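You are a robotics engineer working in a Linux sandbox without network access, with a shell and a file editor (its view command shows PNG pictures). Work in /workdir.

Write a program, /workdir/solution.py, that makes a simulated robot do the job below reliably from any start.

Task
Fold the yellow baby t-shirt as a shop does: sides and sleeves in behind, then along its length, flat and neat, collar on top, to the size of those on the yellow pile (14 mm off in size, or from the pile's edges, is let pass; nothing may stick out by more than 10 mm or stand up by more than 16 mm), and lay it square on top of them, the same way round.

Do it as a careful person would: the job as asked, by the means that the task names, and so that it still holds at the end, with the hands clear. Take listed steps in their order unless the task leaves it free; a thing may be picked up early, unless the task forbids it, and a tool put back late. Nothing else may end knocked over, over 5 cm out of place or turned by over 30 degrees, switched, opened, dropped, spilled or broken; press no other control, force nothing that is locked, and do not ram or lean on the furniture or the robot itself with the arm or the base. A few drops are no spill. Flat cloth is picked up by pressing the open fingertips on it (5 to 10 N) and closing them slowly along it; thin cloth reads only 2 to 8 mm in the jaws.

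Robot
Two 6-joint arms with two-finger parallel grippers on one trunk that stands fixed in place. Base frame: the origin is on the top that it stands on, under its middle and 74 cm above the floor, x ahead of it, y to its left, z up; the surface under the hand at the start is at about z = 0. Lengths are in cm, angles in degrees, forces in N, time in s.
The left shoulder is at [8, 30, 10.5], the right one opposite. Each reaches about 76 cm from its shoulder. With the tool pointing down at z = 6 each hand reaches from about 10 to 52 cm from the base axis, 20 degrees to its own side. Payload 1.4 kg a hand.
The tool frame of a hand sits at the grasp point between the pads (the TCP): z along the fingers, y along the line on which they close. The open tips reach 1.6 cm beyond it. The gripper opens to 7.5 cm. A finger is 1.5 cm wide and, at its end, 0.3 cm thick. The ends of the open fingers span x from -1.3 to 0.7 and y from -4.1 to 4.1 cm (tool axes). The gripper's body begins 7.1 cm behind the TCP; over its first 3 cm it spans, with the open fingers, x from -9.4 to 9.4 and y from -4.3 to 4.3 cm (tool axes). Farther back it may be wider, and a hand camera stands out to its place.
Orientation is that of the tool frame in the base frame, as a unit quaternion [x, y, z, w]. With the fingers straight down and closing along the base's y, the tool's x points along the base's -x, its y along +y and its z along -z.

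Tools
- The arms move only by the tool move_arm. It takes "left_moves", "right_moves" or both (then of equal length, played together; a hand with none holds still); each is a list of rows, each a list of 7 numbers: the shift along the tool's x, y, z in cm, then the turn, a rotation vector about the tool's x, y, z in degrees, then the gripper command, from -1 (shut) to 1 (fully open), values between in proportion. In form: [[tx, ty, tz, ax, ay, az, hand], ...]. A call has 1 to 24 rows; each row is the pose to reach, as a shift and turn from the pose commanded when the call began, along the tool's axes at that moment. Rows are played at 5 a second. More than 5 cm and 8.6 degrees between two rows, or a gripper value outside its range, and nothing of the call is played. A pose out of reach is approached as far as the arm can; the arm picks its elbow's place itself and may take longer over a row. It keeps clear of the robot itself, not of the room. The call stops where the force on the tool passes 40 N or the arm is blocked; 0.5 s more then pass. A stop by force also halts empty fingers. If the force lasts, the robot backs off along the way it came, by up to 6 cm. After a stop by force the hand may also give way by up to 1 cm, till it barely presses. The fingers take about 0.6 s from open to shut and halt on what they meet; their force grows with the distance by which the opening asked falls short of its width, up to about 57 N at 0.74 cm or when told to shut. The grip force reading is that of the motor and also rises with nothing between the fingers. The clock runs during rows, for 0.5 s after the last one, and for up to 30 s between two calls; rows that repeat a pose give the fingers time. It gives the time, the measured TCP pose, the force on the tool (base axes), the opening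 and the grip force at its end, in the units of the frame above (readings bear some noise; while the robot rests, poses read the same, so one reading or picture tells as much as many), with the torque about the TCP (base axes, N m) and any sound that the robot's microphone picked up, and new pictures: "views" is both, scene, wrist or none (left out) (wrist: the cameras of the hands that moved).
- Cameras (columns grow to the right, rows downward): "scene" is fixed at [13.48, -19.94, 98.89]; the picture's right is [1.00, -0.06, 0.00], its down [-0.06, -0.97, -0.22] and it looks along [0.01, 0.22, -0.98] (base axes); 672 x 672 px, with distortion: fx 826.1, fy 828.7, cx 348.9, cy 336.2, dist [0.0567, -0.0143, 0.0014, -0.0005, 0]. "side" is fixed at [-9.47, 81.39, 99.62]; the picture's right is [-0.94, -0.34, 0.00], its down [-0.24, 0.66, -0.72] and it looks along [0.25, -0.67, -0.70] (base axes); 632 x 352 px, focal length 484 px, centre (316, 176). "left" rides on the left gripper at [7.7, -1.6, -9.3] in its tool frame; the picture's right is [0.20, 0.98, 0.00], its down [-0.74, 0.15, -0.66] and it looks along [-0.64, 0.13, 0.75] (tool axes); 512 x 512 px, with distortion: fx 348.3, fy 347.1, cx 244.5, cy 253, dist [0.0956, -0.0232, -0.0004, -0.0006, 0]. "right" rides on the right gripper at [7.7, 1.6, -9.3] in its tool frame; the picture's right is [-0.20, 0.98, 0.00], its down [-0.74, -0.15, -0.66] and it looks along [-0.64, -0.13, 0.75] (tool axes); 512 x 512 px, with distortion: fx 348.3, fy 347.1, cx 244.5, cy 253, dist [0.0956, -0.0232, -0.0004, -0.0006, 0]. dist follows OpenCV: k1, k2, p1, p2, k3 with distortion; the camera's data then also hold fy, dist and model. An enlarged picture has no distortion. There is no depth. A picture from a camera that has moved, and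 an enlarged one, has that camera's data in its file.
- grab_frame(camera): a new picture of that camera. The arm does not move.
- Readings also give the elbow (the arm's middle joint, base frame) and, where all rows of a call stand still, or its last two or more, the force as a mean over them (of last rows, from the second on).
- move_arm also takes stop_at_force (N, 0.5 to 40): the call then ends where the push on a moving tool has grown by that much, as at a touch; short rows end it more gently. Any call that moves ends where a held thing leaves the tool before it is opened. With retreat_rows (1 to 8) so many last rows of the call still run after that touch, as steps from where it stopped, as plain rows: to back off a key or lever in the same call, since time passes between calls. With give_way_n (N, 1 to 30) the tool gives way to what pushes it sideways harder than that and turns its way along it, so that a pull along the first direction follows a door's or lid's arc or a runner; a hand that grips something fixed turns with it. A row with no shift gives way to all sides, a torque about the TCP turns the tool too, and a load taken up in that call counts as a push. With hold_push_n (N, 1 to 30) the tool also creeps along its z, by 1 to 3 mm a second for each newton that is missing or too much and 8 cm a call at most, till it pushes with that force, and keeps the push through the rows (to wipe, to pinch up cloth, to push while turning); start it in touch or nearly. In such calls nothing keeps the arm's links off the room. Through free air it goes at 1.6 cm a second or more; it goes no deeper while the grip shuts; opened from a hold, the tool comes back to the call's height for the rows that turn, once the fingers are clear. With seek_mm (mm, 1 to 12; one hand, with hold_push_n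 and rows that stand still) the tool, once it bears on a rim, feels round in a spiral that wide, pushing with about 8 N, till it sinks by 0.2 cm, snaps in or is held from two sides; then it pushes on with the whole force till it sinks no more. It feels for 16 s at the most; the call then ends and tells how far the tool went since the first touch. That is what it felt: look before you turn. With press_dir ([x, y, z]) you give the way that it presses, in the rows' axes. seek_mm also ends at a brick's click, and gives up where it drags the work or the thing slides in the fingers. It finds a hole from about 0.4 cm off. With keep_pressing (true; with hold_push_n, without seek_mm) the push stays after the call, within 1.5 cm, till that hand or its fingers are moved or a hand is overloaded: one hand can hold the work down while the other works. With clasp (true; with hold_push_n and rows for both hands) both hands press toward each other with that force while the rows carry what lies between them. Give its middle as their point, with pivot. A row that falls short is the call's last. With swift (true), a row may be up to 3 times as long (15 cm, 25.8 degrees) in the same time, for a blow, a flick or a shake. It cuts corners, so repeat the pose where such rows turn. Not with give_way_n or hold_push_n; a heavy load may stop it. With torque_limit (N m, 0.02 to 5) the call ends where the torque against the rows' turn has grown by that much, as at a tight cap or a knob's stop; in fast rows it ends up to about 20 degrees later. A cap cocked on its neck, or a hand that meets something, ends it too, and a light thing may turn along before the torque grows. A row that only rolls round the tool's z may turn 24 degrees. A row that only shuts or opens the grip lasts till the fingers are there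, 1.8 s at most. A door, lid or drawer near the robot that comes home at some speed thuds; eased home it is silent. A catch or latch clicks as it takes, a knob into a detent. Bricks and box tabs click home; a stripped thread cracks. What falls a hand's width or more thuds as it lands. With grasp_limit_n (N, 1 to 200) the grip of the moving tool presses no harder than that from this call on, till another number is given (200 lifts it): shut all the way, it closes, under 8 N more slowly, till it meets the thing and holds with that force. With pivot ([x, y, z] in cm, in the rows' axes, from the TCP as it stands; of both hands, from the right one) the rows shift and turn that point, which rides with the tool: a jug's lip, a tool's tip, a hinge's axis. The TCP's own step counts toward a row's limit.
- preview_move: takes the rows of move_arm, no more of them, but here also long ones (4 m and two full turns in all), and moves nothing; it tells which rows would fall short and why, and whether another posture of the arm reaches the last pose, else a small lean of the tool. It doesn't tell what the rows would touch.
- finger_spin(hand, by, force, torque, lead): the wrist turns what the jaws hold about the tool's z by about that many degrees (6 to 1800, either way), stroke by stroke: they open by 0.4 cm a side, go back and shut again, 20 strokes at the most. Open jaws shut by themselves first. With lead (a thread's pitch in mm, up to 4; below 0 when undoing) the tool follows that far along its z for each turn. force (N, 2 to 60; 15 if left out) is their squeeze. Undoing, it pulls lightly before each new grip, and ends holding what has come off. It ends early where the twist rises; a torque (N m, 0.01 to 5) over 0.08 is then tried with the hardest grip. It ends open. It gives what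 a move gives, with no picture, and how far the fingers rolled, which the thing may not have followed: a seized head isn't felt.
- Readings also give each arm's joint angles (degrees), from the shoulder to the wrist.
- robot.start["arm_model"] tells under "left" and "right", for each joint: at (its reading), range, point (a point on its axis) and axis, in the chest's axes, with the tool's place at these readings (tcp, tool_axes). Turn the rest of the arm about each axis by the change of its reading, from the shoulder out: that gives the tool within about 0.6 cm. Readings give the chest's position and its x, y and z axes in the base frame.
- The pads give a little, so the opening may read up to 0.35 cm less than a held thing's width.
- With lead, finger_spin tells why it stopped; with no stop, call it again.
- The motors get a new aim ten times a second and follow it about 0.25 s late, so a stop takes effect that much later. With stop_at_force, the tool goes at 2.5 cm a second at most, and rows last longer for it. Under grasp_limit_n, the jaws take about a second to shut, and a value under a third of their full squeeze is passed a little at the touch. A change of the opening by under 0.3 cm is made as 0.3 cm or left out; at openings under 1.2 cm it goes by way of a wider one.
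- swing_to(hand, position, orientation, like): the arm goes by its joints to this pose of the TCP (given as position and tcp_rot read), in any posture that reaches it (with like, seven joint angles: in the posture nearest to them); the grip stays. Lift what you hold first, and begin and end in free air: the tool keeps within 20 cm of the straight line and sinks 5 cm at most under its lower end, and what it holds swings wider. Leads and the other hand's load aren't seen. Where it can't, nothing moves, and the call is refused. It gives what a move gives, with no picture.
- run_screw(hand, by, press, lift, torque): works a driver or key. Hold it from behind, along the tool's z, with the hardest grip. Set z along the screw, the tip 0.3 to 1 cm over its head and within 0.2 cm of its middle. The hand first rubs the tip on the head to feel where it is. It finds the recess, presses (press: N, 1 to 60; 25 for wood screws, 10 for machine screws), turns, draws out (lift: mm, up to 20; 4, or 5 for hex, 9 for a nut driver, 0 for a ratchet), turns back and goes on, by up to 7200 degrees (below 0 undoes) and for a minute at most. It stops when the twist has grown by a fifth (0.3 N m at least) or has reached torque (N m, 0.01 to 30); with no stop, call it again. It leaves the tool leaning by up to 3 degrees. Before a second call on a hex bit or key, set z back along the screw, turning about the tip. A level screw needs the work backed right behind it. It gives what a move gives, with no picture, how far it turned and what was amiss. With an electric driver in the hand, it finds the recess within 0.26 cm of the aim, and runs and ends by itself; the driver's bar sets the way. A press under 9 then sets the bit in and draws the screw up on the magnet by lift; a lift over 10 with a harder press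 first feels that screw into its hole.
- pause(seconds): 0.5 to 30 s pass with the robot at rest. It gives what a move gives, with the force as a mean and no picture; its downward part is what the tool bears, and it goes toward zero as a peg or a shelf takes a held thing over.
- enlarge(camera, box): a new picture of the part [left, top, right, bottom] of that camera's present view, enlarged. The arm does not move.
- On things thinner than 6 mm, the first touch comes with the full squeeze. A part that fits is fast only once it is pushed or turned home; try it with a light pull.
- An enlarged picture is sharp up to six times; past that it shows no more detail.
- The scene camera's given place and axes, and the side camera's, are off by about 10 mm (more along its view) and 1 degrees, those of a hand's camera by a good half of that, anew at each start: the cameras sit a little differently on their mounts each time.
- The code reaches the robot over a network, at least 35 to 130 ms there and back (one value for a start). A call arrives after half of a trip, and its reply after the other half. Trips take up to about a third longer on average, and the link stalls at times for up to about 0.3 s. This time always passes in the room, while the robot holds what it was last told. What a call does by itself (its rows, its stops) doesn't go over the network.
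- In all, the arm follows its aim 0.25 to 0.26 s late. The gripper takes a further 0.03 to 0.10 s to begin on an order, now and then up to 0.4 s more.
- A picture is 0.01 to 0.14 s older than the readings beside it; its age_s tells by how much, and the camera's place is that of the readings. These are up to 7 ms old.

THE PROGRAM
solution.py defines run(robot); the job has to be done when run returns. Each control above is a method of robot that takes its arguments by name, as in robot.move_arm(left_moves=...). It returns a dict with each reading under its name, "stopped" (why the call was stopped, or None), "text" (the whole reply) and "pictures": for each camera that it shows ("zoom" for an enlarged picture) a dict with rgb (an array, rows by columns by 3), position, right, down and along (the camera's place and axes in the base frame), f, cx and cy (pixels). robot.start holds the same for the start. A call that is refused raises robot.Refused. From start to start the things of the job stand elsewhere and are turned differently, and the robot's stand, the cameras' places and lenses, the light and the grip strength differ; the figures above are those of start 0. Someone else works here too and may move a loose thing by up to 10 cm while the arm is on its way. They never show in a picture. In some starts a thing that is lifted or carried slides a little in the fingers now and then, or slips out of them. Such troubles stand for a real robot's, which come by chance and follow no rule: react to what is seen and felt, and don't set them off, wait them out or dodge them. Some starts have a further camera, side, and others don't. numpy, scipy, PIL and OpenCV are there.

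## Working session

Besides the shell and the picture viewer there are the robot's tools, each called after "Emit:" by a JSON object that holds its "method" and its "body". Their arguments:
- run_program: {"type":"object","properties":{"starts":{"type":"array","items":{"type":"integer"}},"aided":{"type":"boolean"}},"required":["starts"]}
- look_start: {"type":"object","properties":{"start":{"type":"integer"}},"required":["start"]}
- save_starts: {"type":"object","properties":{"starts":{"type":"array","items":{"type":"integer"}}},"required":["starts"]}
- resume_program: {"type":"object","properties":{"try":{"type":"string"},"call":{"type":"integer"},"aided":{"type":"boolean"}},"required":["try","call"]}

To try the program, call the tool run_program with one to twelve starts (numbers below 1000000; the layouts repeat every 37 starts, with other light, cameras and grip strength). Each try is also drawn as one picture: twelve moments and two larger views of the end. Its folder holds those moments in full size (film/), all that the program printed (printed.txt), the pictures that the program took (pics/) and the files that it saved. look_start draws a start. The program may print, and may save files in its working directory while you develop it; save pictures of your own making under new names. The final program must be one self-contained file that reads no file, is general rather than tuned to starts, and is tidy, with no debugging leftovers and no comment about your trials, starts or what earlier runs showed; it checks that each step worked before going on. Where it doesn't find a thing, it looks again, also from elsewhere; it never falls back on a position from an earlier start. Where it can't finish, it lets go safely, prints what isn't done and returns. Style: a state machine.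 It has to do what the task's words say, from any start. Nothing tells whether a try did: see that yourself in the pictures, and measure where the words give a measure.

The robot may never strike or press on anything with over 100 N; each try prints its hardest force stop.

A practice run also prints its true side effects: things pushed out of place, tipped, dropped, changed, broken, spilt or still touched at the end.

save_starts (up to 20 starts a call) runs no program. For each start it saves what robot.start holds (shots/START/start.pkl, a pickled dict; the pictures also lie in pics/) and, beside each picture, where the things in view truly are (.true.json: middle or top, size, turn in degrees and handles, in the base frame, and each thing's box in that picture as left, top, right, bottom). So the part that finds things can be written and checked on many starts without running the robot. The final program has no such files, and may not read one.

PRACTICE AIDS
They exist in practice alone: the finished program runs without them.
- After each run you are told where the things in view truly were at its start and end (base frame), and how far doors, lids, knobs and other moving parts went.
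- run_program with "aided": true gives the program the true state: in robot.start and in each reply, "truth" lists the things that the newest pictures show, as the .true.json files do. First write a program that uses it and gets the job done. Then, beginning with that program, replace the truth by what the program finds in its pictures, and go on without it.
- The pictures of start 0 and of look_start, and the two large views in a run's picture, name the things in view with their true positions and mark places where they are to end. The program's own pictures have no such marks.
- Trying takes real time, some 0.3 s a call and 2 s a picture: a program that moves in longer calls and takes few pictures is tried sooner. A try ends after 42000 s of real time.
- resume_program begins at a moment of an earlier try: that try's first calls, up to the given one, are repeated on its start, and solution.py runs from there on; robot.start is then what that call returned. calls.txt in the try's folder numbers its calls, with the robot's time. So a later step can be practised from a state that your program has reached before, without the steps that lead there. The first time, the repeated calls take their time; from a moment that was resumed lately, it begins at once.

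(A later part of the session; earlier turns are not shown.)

```bash
cd /workdir && cat solution.py && cat dev/h.py && cat dev/p.py
```

```text
import sys; sys.path.insert(0,'/workdir/dev')
from e import *
@safe
def run(robot):
    b=Dev(robot,'060_start0/s5'); F=b.mem['F']; k=variant(); handcal(b); b.mem['z']=.8; widths(b,F,scene(b,F))
    K=collarover(b,F,**k); b.mem['z']=1.8; snap(b,'b',K,14,0); widths(b,K,scene(b,K,0),(-7,-3,0,3,6)); b.save('s6')
"""dev harness round src/motion.py"""
import sys,os,time,pickle; sys.path[:0]=['/workdir/src','/workdir/dev']
from motion import *
from lib import project,topview,rigid2
from tv import grid
A=np.array
REF=[[21.0, 5.8, 0.2], [18.4, 2.6, 0.2], [28.9, -4.2, 0.2], [13.4, -1.0, 1.2],[16.7, 9.4, 0.3]]
def startno(): return int(os.getcwd().split('start')[-1].split('_')[0]) if 'start' in os.getcwd() else 0
def variant():
    import fcntl
    with open('/workdir/tmp/queue','r+') as f:
        fcntl.flock(f,fcntl.LOCK_EX); L=f.read().split('\n'); f.seek(0); f.truncate(); f.write('\n'.join(L[1:]))
    print('variant',L[0]); return eval('dict('+L[0]+')')
class Proxy:
    def __init__(s,robot): s._r=robot; s.start=robot.start; s.Refused=robot.Refused; s.calls=0; s.truth=robot.start.get('truth')
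    def __getattr__(s,n):
        def f(**k):
            r=getattr(s._r,n)(**k); s.calls+=1
            if r.get('truth'): s.truth=r['truth']
            return r
        return f
class Dev(Motion):
    def __init__(s,robot,state=None):
        s.f=open('log.txt','w',buffering=1); s.t0=time.time(); s.mem={}; s.start=startno(); s.tag=''
        if not state: return super().__init__(Proxy(robot))
        s.robot=Proxy(robot); d=pickle.load(open('/workdir/runs/'+state+'.pkl','rb')); s.robot.calls,s.robot.truth=d.pop('calls'),d.pop('truth'); s.__dict__.update(d); s.pile_top=6
        if not isinstance(s.pile,Frame): s.pile=Frame(s.mem['pile'][:2],s.mem['pyaw']+90)
    def log(s,*a): print(*a,file=s.f)
    def save(s,name):
        s.log('SAVE',name,s.robot.calls); pickle.dump(dict({k:getattr(s,k) for k in('arm','aim','grip','reading','mem','pile')},calls=s.robot.calls,truth=s.robot.truth),open(name+'.pkl','wb'))
    def things(s): t=s.robot.truth; return t['things'] if isinstance(t,dict) else t
    def shirt(s): return next((x for x in s.things() if x['name'].startswith('yellow baby')),None)
    def plan(s,paths):
        t=time.process_time(); p=super().plan(paths); s.log(f'  plan cost={p.cost:.1f} clash={p.clash:.1f} cpu={time.process_time()-t:.1f}'); return p
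    def send(s,nodes,**k):
        try: super().send(nodes,**k)
        except Trouble as e: s.log('TROUBLE',e,[l for l in s.reading['text'].split('\n') if 'reach' in l]); raise
        finally:
            s.log(f"{s.tag} #{s.robot.calls} t={s.reading['time_s']} w={time.time()-s.t0:.0f}",*[f"| {h[0]} {s.tip(h).round(1)} d={(s.tip(h)-s.aim[h][:3]).round(1)} {s.aim[h][3:].round()} o={s.opening(h)}" for h in nodes])
    def cam(s,c):
        if c not in s.mem: s.mem[c]={k:v for k,v in s.robot.grab_frame(camera=c)['pictures'][c].items() if k!='rgb'}
        return s.mem[c]
    def zoom(s,name,c,half=24,z=0):
        cam=s.cam('scene'); u=project(cam,A([[c[0]+i*half,c[1]+j*half,z] for i in(-1,1) for j in(-1,1)])); m=project(cam,at(c,z))[0]; r=min(335,np.linalg.norm(u[0]-u[1])*.58)
        m=np.clip(m,r,672-r); p=s.robot.enlarge(camera='scene',box=[int(v) for v in(*(m-r),*(m+r))])['pictures']['zoom']
        x,y,res=(c[0]-half,c[0]+half),(c[1]-half,c[1]+half),300/half
        cv2.imwrite(name+'.jpg',grid(topview(p,z,x,y,res),x,y,res)[...,::-1])
        x=s.shirt() if s.robot.truth else None
        if x: s.log('   truth',name,*[f'{k}={x[k]}'.replace(' ','') for k in('centre','top_z','own_corners','neck','lies_open','corners') if k in x])
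    def sideview(s,name,c,half=15):
        cam=s.cam('side'); m=project(cam,A(c,float))[0]; r=min(170,half*cam['f']/distance(c,cam['position'])); m=np.clip(m,r,[632-r,352-r])
        cv2.imwrite(name+'.jpg',cv2.resize(s.robot.enlarge(camera='side',box=[int(v) for v in(*(m-r),*(m+r))])['pictures']['zoom']['rgb'],(600,600))[...,::-1])
    def approach(s,tracks,z=-.8,lean=None):
        """tracks: hand -> [(point,jaws), stops...]"""
        paths={}
        for h,t in tracks.items():
            p,j=t[0]
            l=lean[h] if lean else (0,0); paths[h]=[Stop(at(p,9),j,FREE,l),Stop(at(p,max(z,0)+3.3),j,TOUCH,l),Stop(at(p,z),j,TOUCH,l,speed=9)]+list(t[1:])
        return s.plan(paths)
    def pinch(s,plan,op=4,over=1):
        hands=list(plan.nodes); s.tag='down'; s.play(plan,2,opening=op); todo=hands
        for k in range(3):
            s.tag='close'; s.shift({h:[0,0,-.03*(over>1)*over] for h in todo},rows=over,opening=0,over=over)
            s.log('PINCH',k,over,*[(h,s.opening(h)) for h in todo])
            todo=[h for h in todo if s.opening(h)<.1]
            if not todo: return
            s.tag='retry'; s.shift({h:[0,0,2.5] for h in todo},rows=2); s.shift({h:[0,0,0] for h in todo},opening=op+1); s.shift({h:[0,0,-2.8] for h in todo},rows=3)
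        raise Trouble('pinch')
    def release(s,op=3,hands=HANDS):
        s.tag='open'; s.shift({h:[0,0,0] for h in hands},opening=op)
    def park(s,hands=HANDS,up=7):
        s.tag='park'; s.go({h:[Stop(s.aim[h][:3]+[0,0,up],s.aim[h][3]+90,HOLD),Stop([27,SIDE[h]*42,14],None)] for h in hands})
from h import *
LAY=pickle.load(open('/workdir/tmp/lay.pkl','rb'))
def setup(b):
    sh=b.shirt(); T,th=rigid2(REF,sh['own_corners']+[sh['neck']]); L=LAY[b.start%37]
    d=1 if abs(th)>90 else -1; py=L['pile'][1]; b.pile=at(L['pile'],6)
    b.mem.update(d=d,yc=min(0,py-33) if d>0 else max(0,py+33),pile=L['pile'],pyaw=L['yaw'])
    return T,th
def pass1(b,T,th,end_jaws=0,zr=1.5,shake=0,dry=False,xs=((16,38),(46,23))):
    d,yc=b.mem['d'],b.mem['yc']; cuffs=[(T([32,-3.6]),40+th),(T([11.6,-.7]),th)]
    cuffs=dict(zip(HANDS,cuffs if d>0 else cuffs[::-1])); x0,x1=xs[d<0]
    tr={}
    for h,(p,j) in cuffs.items():
        y=lambda w:yc+SIDE[h]*w
        mid=.5*p+.5*A([26 if d>0 else 32,y(16)])
        tr[h]=[(p,j),Stop(at(p,5),j,HOLD),Stop(at(mid,15),None),Stop([26 if d>0 else 36,y(17.7),28],None),Stop([x0,y(17.5),22],end_jaws),Stop([x0+d*6,y(17.7),11],end_jaws,HOLD),Stop([x1-d*3,y(17.7),3],end_jaws,HOLD),Stop([x1,y(17.7),zr],end_jaws,HOLD)]
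    plan=b.approach(tr)
    if dry: return plan
    b.pinch(plan); b.tag='lay'; b.play(plan,5)
    if shake:
        b.send({h:b.aim[h]+np.outer([1,1,0,0,1,1,0,0,0,0],[4.5,0,0,0,0,0]) for h in HANDS})
    b.play(plan); b.release(3.5); b.park()
def page(b,over=15,lift=0,op=4,zr=1.0,inset=(1.8,1.3),dry=False):
    d,yc=b.mem['d'],b.mem['yc']; sh=b.shirt(); C=A(sh['own_corners'])[:,:2]
    hem=sorted(C[:2],key=lambda p:-p[1]); lat=unit(hem[0]-hem[1]); up=A([lat[1],-lat[0]])*d
    G={h:hem[i]+up*inset[0]-SIDE[h]*lat*inset[1] for i,h in enumerate(HANDS)}; m=(G['left']+G['right'])/2
    R=19.5; crease=m+up*R; w=distance(*G.values())/2+.2; xe=10.5 if d>0 else 49
    tr={}
    for h in HANDS:
        s=SIDE[h]*lat*w
        arc=lambda a,e=0:at(crease+s-up*(R+e)*np.cos(np.radians(a)),zr+(R+e)*np.sin(np.radians(a)))
        back=lambda a,e=0:A([xe+d*(1.5+R-(R+e)*np.cos(np.radians(a))),yc+SIDE[h]*w,zr+(R+e)*np.sin(np.radians(a))]); j=bearing(lat)
        tr[h]=[(G[h],j)]+[Stop(arc(a,e),j,HOLD) for a,e in((30,0),(60,0),(90,lift/2),(90+over,lift))]+[Stop(back(a,e),90,HOLD) for a,e in((80,lift),(55,lift/3),(25,0),(0,1.5))]
    plan=b.approach(tr)
    if dry: return plan
    b.pinch(plan,op); b.tag='page'; b.play(plan); b.release(3); b.park()
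def safe(f):
    def run(robot):
        try: f(robot)
        except Trouble as e: print('TROUBLE',e)
    return run
def pass1b(b,T,th,end_jaws=0,zt=10.5,back=10,dry=False):
    d,yc=b.mem['d'],b.mem['yc']; cuffs=[(T([32,-3.6]),40+th),(T([11.6,-.7]),th)]
    cuffs=dict(zip(HANDS,cuffs if d>0 else cuffs[::-1])); x0=33 if d>0 else 24
    tr={}
    for h,(p,j) in cuffs.items():
        y=lambda w:yc+SIDE[h]*w
        mid=.5*p+.5*A([28,y(16)])
        tr[h]=[(p,j),Stop(at(p,5),j,HOLD),Stop(at(mid,15),None),Stop([x0,y(17.7),26],None),Stop([x0-d*3,y(17.7),20],end_jaws),Stop([x0-d*14,y(17.7),zt+2],end_jaws,HOLD),
          Stop([x0-d*14,y(17.7),zt],end_jaws,HOLD,speed=8),Stop([x0-d*(14-back*.7),y(17.7),zt*.6],end_jaws,HOLD,speed=15),Stop([x0-d*(14-back*1.2),y(17.7),2.5],end_jaws,HOLD,speed=15)]
    plan=b.approach(tr)
    if dry: return plan
    b.pinch(plan); b.tag='lay'; b.play(plan); b.release(3.5); b.park()
def shoulders(b,G,jaws,op=4,zr=1.2,flip=True,top=32,x1=None,dry=False):
    d,yc=b.mem['d'],b.mem['yc']; w=distance(*G.values())/2+.3; x1=x1 or (41 if d>0 else 17); tr={}
    for h in HANDS:
        y=yc+SIDE[h]*w; p=G[h]; x0=x1-d*(28 if top>25 else 14)
        tr[h]=[(p,jaws[h]),Stop(at(p,6),jaws[h],HOLD),Stop([.5*p[0]+.5*x0,y,top*.75],0,FREE),Stop([x0+d*3,y,top],0,FREE),Stop([x0,y,top-2],0,FREE),Stop([x0+d*abs(x1-x0)*.55,y,top*.55],0,HOLD),Stop([x1-d*3,y,4],0,HOLD),Stop([x1,y,zr],0,HOLD,speed=12)]
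    plan=b.approach(tr)
    if dry: return plan
    b.pinch(plan,op); b.tag='shoulders'; b.play(plan); b.release(3); b.park()
def shoulder_points(b):
    sh=b.shirt(); C=sorted(A(sh['own_corners'])[2:,:2],key=lambda p:-p[1]); n=A(sh['neck'][:2]); lat=unit(C[0]-C[1])
    return {h:n+unit(C[i]-n)*10.5 for i,h in enumerate(HANDS)},{h:bearing(lat)+90 for h in HANDS}

class Frame0:
    def __init__(s,o,up): s.o=A(o[:2],float); s.up=unit(up[:2]); s.lat=A([-s.up[1],s.up[0]]); s.lat*=np.sign(s.lat[1]); s.a=bearing(s.up)
    def __call__(s,l,u,z=0): return at(s.o+l*s.lat+u*s.up,z)
    def inv(s,p): p=A(p[:2])-s.o; return A([p@s.lat,p@s.up])
def hemframe(b):
    C=A(b.shirt()['own_corners'])[:,:2]; hem=sorted(C[:2],key=lambda p:-p[1]); lat=unit(hem[0]-hem[1])
    return Frame0((hem[0]+hem[1])/2,A([lat[1],-lat[0]])*b.mem['d'])
def unflap(b,w=14.7,inn=5.3,drag=3,op=4.5,top=11,tilt=0,dry=False):
    F=hemframe(b); un=F.inv(b.shirt()['neck'])[1]; uc=(33+un)/2; u0=un+inn; R=uc-u0; b.log('neck',un,'crease',uc); tr={}
    for h in HANDS:
        l=SIDE[h]*w; e=SIDE[h]*(w+.6); L=lambda k:-F.up*k*tilt
        tr[h]=[(F(l,u0)[:2],F.a),Stop(F(l,u0+1,4),F.a,HOLD),Stop(F(e,uc-1,top-1),F.a,HOLD),Stop(F(e,uc+R*.7,top),F.a,HOLD,L(.5)),Stop(F(e,uc+R+drag*.6,5),F.a,HOLD,L(1)),Stop(F(e,uc+R+drag+1,1.2),F.a,HOLD,L(1),speed=12)]
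    plan=b.approach(tr)
    if dry: return plan
    b.pinch(plan,op); b.tag='unflap'; b.play(plan,5); b.sideview('m',F(0,uc+3,6),22); b.play(plan); b.release(3); b.park()

def pass1u(b,T,th,xh=None,travel=25,zr=1.5,dry=False,w=17.6):
    """lay face up, flap underneath. xh: where the hem is to end"""
    d,yc=b.mem['d'],b.mem['yc']; cuffs=[(T([32,-3.6]),40+th),(T([11.6,-.7]),th)]
    cuffs=dict(zip(HANDS,cuffs if d>0 else cuffs[::-1])); xh=xh or (41 if d>0 else 21); x1=xh-d*22; x0=x1+d*travel
    tr={}
    for h,(p,j) in cuffs.items():
        y=yc+SIDE[h]*w; top=A([36 if d>0 else 24,y]); mid=.5*p+.5*top
        tr[h]=[(p,j),Stop(at(p,5),j,HOLD),Stop(at(mid,15),None),Stop(at(top,27),None),Stop([x0,y,23],0),Stop([x0-d*travel*.45,y,13],0,HOLD),Stop([x1+d*2.5,y,3],0,HOLD,speed=16),Stop([x1,y,zr],0,HOLD,speed=12)]
    plan=b.approach(tr)
    if dry: return plan
    b.pinch(plan); b.tag='lay'; b.play(plan,5); b.play(plan); b.release(3.5); b.park()
def turn(b,xc=None,drag=2,op=4,zr=1.0,inset=(1.8,1.3),R=19.7,incl=20,dry=False):
    d=b.mem['d']; F=hemframe(b); F=Frame0(F.o,-F.up); C=A(b.shirt()['own_corners'])[:,:2]; w=distance(C[0],C[1])/2-inset[1]
    xc=xc or (32 if d>0 else 29); yc=b.mem['yc']; G=Frame0([xc,yc],A([-d,0.])); tr={}
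    for h in HANDS:
        l=SIDE[h]*(11.3+.2); arc=lambda a,k=1,e=0:G(l,e-R*k*np.cos(np.radians(a)),zr+R*k*np.sin(np.radians(a)))
        p=F(SIDE[h]*w,inset[0])
        tr[h]=[(p[:2],F.a+90),Stop(p+[0,0,2.5],F.a+90,HOLD),Stop(arc(incl),90,HOLD,speed=15)]+[Stop(arc(a,k,e),90,HOLD) for a,k,e in((50,.97,0),(90,.93,0),(130,.97,0),(160,1,drag/2))]+[Stop(arc(180,1,drag),90,HOLD,speed=12)]
    plan=b.approach(tr)
    if dry: return plan
    b.pinch(plan,op); b.tag='turn'; b.play(plan); b.release(3); b.park()

# ---- folds
import vision as V, draw
FLAT=V.Pattern(('hem',(0,0),(12.5,0)),('side',(12.5,0),(12.9,19.7)),('pit',(12.9,19.7),(16.3,19.3)),('cuff',(16.3,19.3),(20.1,25.2)),('sleeve',(20.1,25.2),(13.2,29.6)),('shoulder',(13.2,29.6),(6.2,32.1)),('collar',(6.2,32.1),(4.4,33.8)),('collar',(4.4,33.8),(0,32.8)))
def truthframe(b):
    sh=b.shirt(); C=A(sh['own_corners'])[:,:2]; o=(C[0]+C[1])/2
    return V.Frame(o,bearing(A(sh['neck'][:2])-o))
def snap(b,name,F,half=20,along=17,lines=True):
    """top view about the shirt"""
    c=F.point(0,along); cam=b.cam('scene'); u=project(cam,A([[c[0]+i*half,c[1]+j*half,0] for i in(-1,1) for j in(-1,1)])); m=project(cam,at(c,0))[0]; r=min(335,np.linalg.norm(u[0]-u[1])*.6)
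    m=np.clip(m,r,672-r); p=b.robot.enlarge(camera='scene',box=[int(v) for v in(*(m-r),*(m+r))])['pictures']['zoom']
    v=V.View(p).moved(calib(b)); n=500
    U,L=np.meshgrid(np.linspace(along+half,along-half,n),np.linspace(half,-half,n),indexing='ij'); px=v.pixels(np.dstack([F.point(L,U),np.full(U.shape,b.mem.get('z',.6))])).astype(np.float32)
    im=cv2.remap(v.rgb,px,None,cv2.INTER_CUBIC); P=lambda l,u:(int((half-l)*n/2/half),int((along+half-u)*n/2/half))
    for l in(-8.15,0,8.15):
        for u in(0,8,16,25,33.8): cv2.drawMarker(im,P(l,u),(0,0,255),cv2.MARKER_CROSS,9)
    cv2.imwrite(name+'.jpg',im[...,::-1]); x=b.shirt() if b.robot.truth else None
    if x: b.log('   truth',name,x['top_z'],[F.local(c[:2]).round(1).tolist() for c in x['own_corners']+[x['neck']]],{k:v for k,v in x.items() if k not in('own_corners','neck','corners','box','name','top_z')})
    return v
def fitflat(b):
    F=truthframe(b); v=V.View(b.robot.grab_frame(camera='scene')['pictures']['scene']); sh=min(V.Map([v]).shapes(),key=lambda s:distance(s.centre,F.point(0,17)))
    t=time.process_time(); G=FLAT.fit(sh); b.log('fit',G.origin,G.angle,'truth',F.origin,F.angle,'share',FLAT.share(sh,G),time.process_time()-t)
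    b.mem['off']=F.origin-G.origin; b.mem['F']=V.Frame(F.origin,G.angle); return b.mem['F']
def sweep(b,plan,inward,op,stay=1.):
    """close with the inner finger standing still"""
    b.tag='down'; b.play(plan,2,opening=op); b.tag='close'
    b.shift({h:np.r_[inward[h]*op/2*stay,0] for h in plan.nodes},rows=2,opening=0,over=2); b.log('PINCH',*[(h,b.opening(h)) for h in plan.nodes])
def foldtrack(edge,target,bite,op,stay,zr,tilt=0,hk=.8,extra=0):
    """edge point goes to target"""
    v=unit(target-edge); j=bearing(v); R=distance(edge,target)/2; c=(edge+target)/2
    start=edge+v*(bite-op/2); g=start+v*op/2*stay; r=R-1
    end=target-v*1+v*extra
    return [(start,j),Stop(at(g+v*.25*r,.45*r*hk+.5),j,HOLD,speed=12),Stop(at(c,r*hk+.8),j,HOLD,v*tilt*.4,speed=15),Stop(at(c+.7*(end-c),.6*r*hk+zr*.7),j,HOLD,v*tilt*.8,speed=15),Stop(at(end,zr),j,(4,4,2),v*tilt,speed=10)],v
def fold(b,moves,op=4,stay=1.,bite=3.2,zr=1.2,tilt=0,extra=0,hk=.8,rel=2.5,park=True):
    tr,inward={},{}
    for h,(e,t) in moves.items(): tr[h],inward[h]=foldtrack(e,t,bite,op,stay,zr,tilt,hk,extra)
    plan=b.approach(tr); sweep(b,plan,inward,op,stay); b.tag='fold'; b.play(plan); b.release(rel,list(moves))
    if park: b.park(list(moves))
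    else: b.shift({h:[0,0,6] for h in moves},rows=2)
def wrist(b,name,h,half=95):
    pic=b.reading['pictures'].get(h) or b.robot.grab_frame(camera=h)['pictures'][h]; v=V.View(pic); u=v.pixels(b.tip(h)).astype(int)
    box=[int(x) for x in(max(0,u[0]-half),max(0,u[1]-half),min(512,u[0]+half),min(512,u[1]+half))]
    cv2.imwrite(name+'.jpg',cv2.resize(b.robot.enlarge(camera=h,box=box)['pictures']['zoom']['rgb'],(500,500))[...,::-1])
def flip(b,h,edge,target,mode,name,op=3,bite=1.5,stay=1.,t0=0,t1=0,zr=1.2,hk=.8,grip=1.,rel=2.5,wipe=0,press=.8):
    v=unit(target-edge); j=bearing(v)+90*(mode=='across'); R=distance(edge,target)/2; c=(edge+target)/2; r=R-grip; end=target-v*grip
    T=TOUCH if mode!='across' else (4,40,10); Hd=(1,2,2)
    if mode=='scoop':
        s,k=np.sin(np.radians(t0)),np.cos(np.radians(t0)); off=at(v*k*op/2,s*op/2); a=at(edge-v*1.5,-press)+off; g=at(edge+v*bite,-press)+off
        pre=[Stop(a+[0,0,9],j),Stop(a+[0,0,3],j,T,v*t0),Stop(a,j,T,v*t0,speed=9),Stop(g,j,T,v*t0,speed=7)]; close=-off*stay
    else:
        g=at(edge+v*(bite-op/2*(mode=='along')),-press); pre=[Stop(g+[0,0,9],j),Stop(g+[0,0,3.3],j,T,v*t0),Stop(g,j,T,v*t0,speed=9)]; close=np.r_[v*op/2*stay*(mode=='along'),0]
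    L=lambda k:v*(t0*(1-k)-t1*k)
    plan=b.plan({h:pre+[Stop(at(c-v*r*.65,.6*r*hk+.5),j,Hd,L(.2),speed=12),Stop(at(c,r*hk+.8),j,Hd,L(.5),speed=15),Stop(at(c+.7*(end-c),.6*r*hk+zr*.7),j,Hd,L(.85),speed=15),Stop(at(end,zr),j,Hd,L(1),speed=10)]})
    n=len(pre); b.tag='down'; b.play(plan,n-1,opening=op); b.tag='close'; b.shift({h:close},rows=2,opening=0,over=2); b.log('PINCH',name,mode,b.opening(h))
    b.tag='flip'; b.play(plan,n); wrist(b,name+'1',h); b.play(plan); b.release(rel,[h])
    if wipe: b.shift({h:np.r_[v*wipe,0]},rows=3)
    b.go({h:[Stop(b.aim[h][:3]+np.r_[v*1.5,5],j,HOLD,L(.4))]}); wrist(b,name+'2',h,130)

def fliptrack(edge,target,mode,op=3,bite=1.5,t0=0,t1=0,zr=1.2,hk=.8,grip=1.,press=.8,stay=1.,drift=0):
    v=unit(target-edge); j=bearing(v)+90*(mode=='across'); R=distance(edge,target)/2; c=(edge+target)/2; r=R-grip; end=target-v*grip
    T=TOUCH if mode!='across' else (4,40,6); Hd=(1,1,1)
    g=at(edge+v*(bite-op/2*(mode=='along')),-press); pre=[Stop(g+[0,0,9],j),Stop(g+[0,0,3.3],j,T,v*t0),Stop(g,j,T,v*t0,speed=9)]; close=np.r_[v*op/2*stay*(mode=='along'),0]
    L=lambda k:v*(t0*(1-k)-t1*k)
    return pre+[Stop(at(c-v*r*.65,.65*r*hk+.5),j,Hd,L(.2),speed=12),Stop(at(c,r*hk+.8),j,Hd,L(.5),speed=15),Stop(at(c+.7*(end-c),.65*r*hk+zr*.7),j,Hd,L(.85),speed=15),Stop(at(end,zr),j,Hd,L(1),speed=10),Stop(at(end+v*1.5,zr+5),j,HOLD,L(.4))],close
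def flips(b,moves,mode,op=3,rel=2.5,look=None,**k):
    tr,cl={},{}
    for h,(e,t) in moves.items(): tr[h],cl[h]=fliptrack(e,t,mode,op,**k)
    plan=b.plan(tr); b.tag='down'; b.play(plan,2,opening=op); b.tag='close'; b.shift(cl,rows=2,opening=0,over=2); b.log('PINCH',mode,*[b.opening(h) for h in tr])
    b.tag='flip'
    if look: b.play(plan,4); look()
    b.play(plan,6); b.release(rel,list(tr)); b.play(plan)
def away(b,hands=HANDS): b.tag='away'; b.go({h:[Stop([27,SIDE[h]*42,14],None)] for h in hands})
def tuck(b,P,v0,Q,v,H=13.5,L=12,drag=4,op=3.5,zr=1.5,zl=3,tilt=15,dry=False,look=None,rel=2.5,taut=.3,across=False,splay=0,z=-.8):
    """P,Q: hand -> pinch and final crease points; v0,v: toward the flap"""
    j0,j=bearing(v0)+90*across,bearing(v)+90*across; m=sum(Q.values())/len(Q); tr={}; Hd=(1,.6,.3)
    for h in P:
        q=Q[h]+taut*unit(Q[h]-m)-v*1.2; p=P[h]
        tr[h]=[(p,j0),Stop(at(p-v0*1.5,5),j0,Hd,speed=14),Stop(at(q-v*(L+drag),H),j,Hd if H<20 else (1,.1,.1)),Stop(at(q-v*(L*.6+drag),H*.55),j,Hd,speed=18),Stop(at(q-v*(drag+2),zl+.5),j,Hd,-v*tilt*.5,speed=15),Stop(at(q,zr),j,Hd,-v*tilt,speed=10),Stop(at(q+v*1.5,zr+5),j,HOLD)]
        for st in tr[h][2:]: st.lean=st.lean-splay*unit(Q[h]-m)
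        tr[h][1].lean=-splay*unit(p-sum(P.values())/2)
    plan=b.approach(tr,z,{h:tr[h][1].lean for h in P})
    if dry: return plan
    b.pinch(plan,op); b.tag='tuck'
    if look: b.play(plan,4); look()
    b.play(plan,7); b.release(rel,list(P)); b.play(plan); away(b,list(P))
def sidetuck(b,F,G,s,hemhand,c=8.5,**k):
    U={hemhand:1.3,OTHER[hemhand]:30}
    return tuck(b,{h:F.point(s*c,U[h]) for h in HANDS},s*F.left,{h:G.point(s*c,U[h]) for h in HANDS},s*G.left,**k)
def endtuck(b,F,G,u=16,w=6.3,**k):
    return tuck(b,{h:F.point(G.side(h)*w,u) for h in HANDS},-F.up,{h:G.point(G.side(h)*w,u) for h in HANDS},-G.up,**{**dict(H=17.5,L=15,drag=3,op=4,zr=2.2,zl=4),**k})
def centred(c,a): return V.Frame(A(c)-17*heading(a),a)

def carry(b,h,edge,a0,op=4.5,bite=1.2,drag=1.,zr=8.,dry=False,look=None,tilt=10,length=17.5,top=25.5):
    """edge: middle of the crease; a0: collar direction"""
    a1=b.mem['pyaw']+90; v=-heading(a1); E=A(b.mem['pile'][:2])+v*8.9; q=E-v*1.2; p=edge+heading(a0)*bite; turn=wrap(a1-a0); T=q-v*(length-1.5+drag)
    tr=[(p,a0),Stop(at(p+heading(a0)*2,6),a0,HOLD,speed=12),Stop(at(p+heading(a0)*11,19),a0,LOOSE,speed=15),Stop(at((p+T)/2+[3,0],top+2),a0+turn/2,LOOSE,speed=15),Stop(at(T,top+1.5),a1,HOLD,speed=12),Stop(at(T,top-1.5),a1,HOLD,speed=6),
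        Stop(at(q-v*(8+drag),17.5),a1,HOLD,speed=10),Stop(at(q-v*2.5,zr+2.5),a1,HOLD,-v*tilt*.5,speed=10),Stop(at(q,zr),a1,HOLD,-v*tilt,speed=8),Stop(at(q-v*1,zr+5),a1,HOLD),Stop(at(q-v*10,zr+10),a1,LOOSE)]
    plan=b.approach({h:tr},-1.)
    if dry: return plan
    b.pinch(plan,op); b.tag='carry'; b.play(plan,6)
    if look: look()
    b.play(plan,10); b.release(3,[h]); b.play(plan)
def zig(b,F,G,across=True,w=6.5,u=29.3,op=4,z0=0,splay=0,dry=False,look=None,sides=None,short=.5,z=-1.2):
    """strip in frame F -> packet in frame G (collar at along 33.8)"""
    tr={}; j0,j=F.angle+90*across,G.angle+90*across; lean={}; S=u-1.3
    for h in HANDS:
        s=G.side(h); p=F.point(s*w,u); Q=lambda a,z:at(G.point(s*(w-.6*across),a),z0+z); L=-s*G.left*splay; lean[h]=-s*F.left*splay; Hd=(1,.3,.3); hem=32-short
        tr[h]=[(p,j0),Stop(at(p-F.up*1,6),j0,Hd,lean[h],speed=14),Stop(at(.5*(p-F.up*8)+.5*Q(hem,0)[:2],21),j0+wrap(j-j0)/2,LOOSE,L),Stop(Q(hem+1.5,S+2),j,LOOSE,L,speed=14),Stop(Q(hem+1.5,S+1.5),j,LOOSE,L,speed=1),
               Stop(Q(hem-2,S-1),j,LOOSE,L,speed=10),Stop(Q(16,S-15.5),j,Hd,L,speed=14),Stop(Q(21,S-17),j,Hd,L,speed=14),Stop(Q(u-3,7),j,Hd,L-G.up*8,speed=12),Stop(Q(u,2.4),j,Hd,L-G.up*10,speed=9),Stop(Q(u+1,8),j,HOLD,L)]
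    plan=b.approach(tr,z,lean)
    if dry: return plan
    b.pinch(plan,op); b.tag='zig'; b.play(plan,6)
    if look: look('m',6+10)
    b.play(plan,8)
    if look: look('n',6)
    b.play(plan,11); b.release(op); b.play(plan); away(b)
def packet(c,a): return V.Frame(A(c)-24.9*heading(a),a)

def shifted(G,d): return V.Frame(G.point(0,d),G.angle)
def roll(b,F,c=6.5,u=16,w=6.7,H=8,drag=3,op=3.5,splay=15,across=False,z=-.8,zr=2.2,dry=False,look=None,rel=2.5):
    """F: frame of the top layer; the crease is at along c; afterwards it is at material u"""
    j=F.angle+90*across; R=u-c; tr={}; lean={}; Hd=(1,.6,.3)
    for h in HANDS:
        s=F.side(h); L=lean[h]=-s*F.left*splay; Q=lambda a,z,e=.3:at(F.point(s*(w+e),a),z); end=c-R+2.4-drag
        tr[h]=[(F.point(s*w,u),j),Stop(Q(u-.2*R,.55*H,0),j,Hd,L,speed=12),Stop(Q(u-.55*R,.9*H),j,Hd,L,speed=14),Stop(Q(c,H),j,Hd,L,speed=14),Stop(Q(c-.55*R,.8*H),j,Hd,L,speed=14),Stop(Q(end+drag,.5*H),j,Hd,L+F.up*8,speed=12),Stop(Q(end,zr),j,Hd,L+F.up*12,speed=10),Stop(Q(end-1.5,zr+5),j,HOLD,L)]
    plan=b.approach(tr,z,lean); G=V.Frame(F.point(0,end-1.2-u),F.angle)
    if dry: return plan
    b.pinch(plan,op); b.tag='roll'
    if look: b.play(plan,5); look()
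    b.play(plan,8); b.release(rel); b.play(plan); away(b); return G
def hang(b,F,G,z0,w=6.2,u=29.3,op=4.5,splay=15,across=False,z=-1.2,drag=1.5,dry=False,look=None,rel=3):
    """packet in frame F (crease at 16) -> frame G at height z0"""
    tr={}; j0,j=F.angle+90*across,G.angle+90*across; lean={}; S=u-16-1.2; Hd=(1,.3,.3)
    for h in HANDS:
        s=F.side(h); p=F.point(s*w,u); Q=lambda a,z:at(G.point(s*(w+.2),a),z0+z); L=-s*G.left*splay; lean[h]=-s*F.left*splay; c=16+1-drag; j=j0+wrap(G.angle-F.angle)
        mid=V.Frame(.5*(F.point(0,20)+G.point(0,c)),F.angle+wrap(G.angle-F.angle)/2)
        tr[h]=[(p,j0),Stop(at(p-F.up*1.5,6),j0,Hd,lean[h],speed=12),Stop(at(F.point(s*(w+.2),20),S+3),j0,LOOSE,lean[h],speed=14),Stop(at(mid.point(s*(w+.2),0),z0+S+4),j0+wrap(G.angle-F.angle)/2,LOOSE,-s*mid.left*splay,speed=14),Stop(Q(c,S+3),j,LOOSE,L,speed=12),Stop(Q(c,S+2),j,LOOSE,L,speed=2),
               Stop(Q(c+2,S-.5),j,LOOSE,L,speed=8),Stop(Q(c+.7*S,.65*S),j,Hd,L,speed=10),Stop(Q(u-2,5),j,Hd,L-G.up*8,speed=10),Stop(Q(u,2.2),j,Hd,L-G.up*10,speed=8),Stop(Q(u+1,7),j,HOLD,L)]
    plan=b.approach(tr,z,lean)
    if dry: return plan
    b.pinch(plan,op); b.tag='hang'; b.play(plan,7)
    if look: look()
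    b.play(plan,11); b.release(rel); b.play(plan); away(b)

HALF=A([8.15,8.9])
def piles(b,look=True):
    if look: b.robot.grab_frame(camera='scene')
    P=sorted([x for x in b.things() if x['name'].startswith('folded')],key=lambda x:-x['centre'][2])
    b.log('PILE',*[(x['centre'],x['yaw']+90,x['tilt']) for x in P]); return V.Frame(P[0]['centre'][:2],P[0]['yaw']+90)
def screw(P,Q,share):
    turn=wrap(Q.angle-P.angle); d=Q.origin-P.origin
    k=np.sin(np.radians(share*turn/2+1e-9*share))/np.sin(np.radians(turn/2+1e-9))
    return V.Frame(P.origin+k*np.linalg.norm(d)*heading(bearing(d)+(share-1)*turn/2),P.angle+share*turn)
def push(b,h,P,Q,face,e,op=7.5,lean=20,z=.7,speed=10,dry=False):
    """face: direction of the push in the pile's frame (0 = toward the collar)"""
    half=HALF[1-face//90%2]; n=max(2,int(abs(wrap(Q.angle-P.angle))/12)+1)
    def stop(F,back,z,firm=(4,10,2),speed=speed):
        v=heading(F.angle+face); return Stop(at(F.origin-v*(half+back)+e*heading(F.angle+face+90),z),F.angle+face+90,firm,v*lean,speed)
    path=[stop(P,4,10,FREE,22),stop(P,3,z,speed=15),stop(P,.8,z)]+[stop(screw(P,Q,(k+1)/n),.8,z) for k in range(n)]+[stop(Q,3,z+.5),stop(Q,4,10,HOLD,22)]
    keep,b.pile=b.pile,None; plan=b.plan({h:path}); b.pile=keep
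    if dry: return plan
    b.tag='push'; b.play(plan,opening=op)
def slide(b,h,poses,z=5,dry=False,speed=9):
    best=None; keep,b.pile=b.pile,None
    for o in (0,90):
        P=poses[0]; path=[Stop(at(P.origin,13),P.angle+o),Stop(at(P.origin,8),P.angle+o,TOUCH),Stop(at(P.origin,z),P.angle+o,TOUCH,speed=8)]; a=P.angle
        for P,Q in zip(poses,poses[1:]):
            n=int(abs(wrap(Q.angle-P.angle))/10)+1
            path+=[Stop(at(P.origin+(Q.origin-P.origin)*(k+1)/n,z),a+o+wrap(Q.angle-P.angle)*(k+1)/n,TOUCH,speed=speed) for k in range(n)]; a+=wrap(Q.angle-P.angle)
        path.append(Stop(at(Q.origin,13),a+o,HOLD)); plan=b.plan({h:path})
        if best is None or plan.cost<best.cost: best=plan
    b.pile=keep
    if dry: return best
    b.tag='slide'; b.play(best,opening=7.5); b.pile=at(Q.origin,6)
def scrape(b,F,P,u=16,w=6.7,H=9,op=4,splay=15,across=False,z=-1.,dry=False,look=None,rel=2.5,zr=8.2,speed=14):
    tr={}; lean={}; Hd=(1,.6,.3); j=F.angle+90*across; j1=j+wrap(P.angle-F.angle)
    for h in HANDS:
        s=F.side(h); L=lean[h]=-s*F.left*splay; Q=lambda a,z,e=.3:at(F.point(s*(w+e),a),z); R=lambda a,z:at(P.point(s*(w+.3),a),z)
        tr[h]=[(F.point(s*w,u),j),Stop(Q(u-2,4,0),j,Hd,L,speed=12),Stop(Q(u-8,H-1.5),j,Hd,L,speed=speed),Stop(R(10,H),j1,Hd,L,speed=speed),Stop(R(2,H),j1,Hd,L,speed=speed),Stop(R(-5,H),j1,Hd,L,speed=speed),Stop(R(-7.7,zr),j1,Hd,L,speed=8),Stop(R(-9,zr+5),j1,HOLD,L)]
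    b.pile=at(P.origin,4.5); plan=b.approach(tr,z,lean); b.pile=at(P.origin,8)
    if dry: return plan
    b.pinch(plan,op); b.tag='scrape'
    if look: b.play(plan,5); look('m'); b.play(plan,6); look('n')
    b.play(plan,8); b.release(rel); b.play(plan); away(b)
def lpath(b,F,way,u=16,w=6.5,op=3.5,splay=0,across=True,z=-1.,swift=True,dry=False,rel=2.5,taut=.2):
    """way: (along, z, speed) of the pinch line"""
    tr={}; lean={}; j=F.angle+90*across
    for h in HANDS:
        s=F.side(h); L=lean[h]=-s*F.left*splay; Q=lambda a,z:at(F.point(s*(w+taut),a),z)
        tr[h]=[(F.point(s*w,u),j)]+[Stop(Q(a,z),j,(1,.2,.2),L,v) for a,z,v in way]+[Stop(Q(way[-1][0]-1,way[-1][1]+5),j,HOLD,L)]
    plan=b.approach(tr,z,lean)
    if dry: return plan
    b.pinch(plan,op); b.tag='l'; b.play(plan,-2,swift=swift); b.release(rel); b.play(plan); away(b)
    return shifted(F,way[-1][0]-1.2-u)
def dabs(b,h,spots,jaws,op=2.6,z=-.5,z0=0,up=3.5,speed=14):
    path=[Stop(at(spots[0],9+z0),jaws)]
    for p in spots: path+=[Stop(at(p,z0+up),jaws,HOLD),Stop(at(p,z0+z),jaws,HOLD,speed=speed),Stop(at(p,z0+z-.05),jaws,HOLD,speed=1),Stop(at(p,z0+up),jaws,HOLD)]
    b.tag='dab'; b.go({h:path},opening=op)

def calib(b): return b.mem['cal'] if 'cal' in b.mem else np.r_[b.mem.get('off',np.zeros(2)),0,0,0,0]
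def handcal(b):
    pic=b.robot.grab_frame(camera='scene')['pictures']['scene']; C=V.Calibration(pic); v=V.View(pic).moved(np.r_[b.mem['off'],0,0,0,0])
    for p,d in(([45.3,18.4],[-.46,-.11]),([45.3,-6.5],[-.4,.76]),([22.5,26.2],[-.08,.09]),([22,-14],[-.3,1.72]),([15.2,12.5],[-.05,.62])): C.add(v,at(p,.4),at(A(p)-d,.4))
    b.mem['cal']=C.change; b.log('cal',C.change.round(2),(C.given.moved(C.change).ground(A(C.rays),.4)-A(C.points)[:,:2]).round(2).tolist())
```

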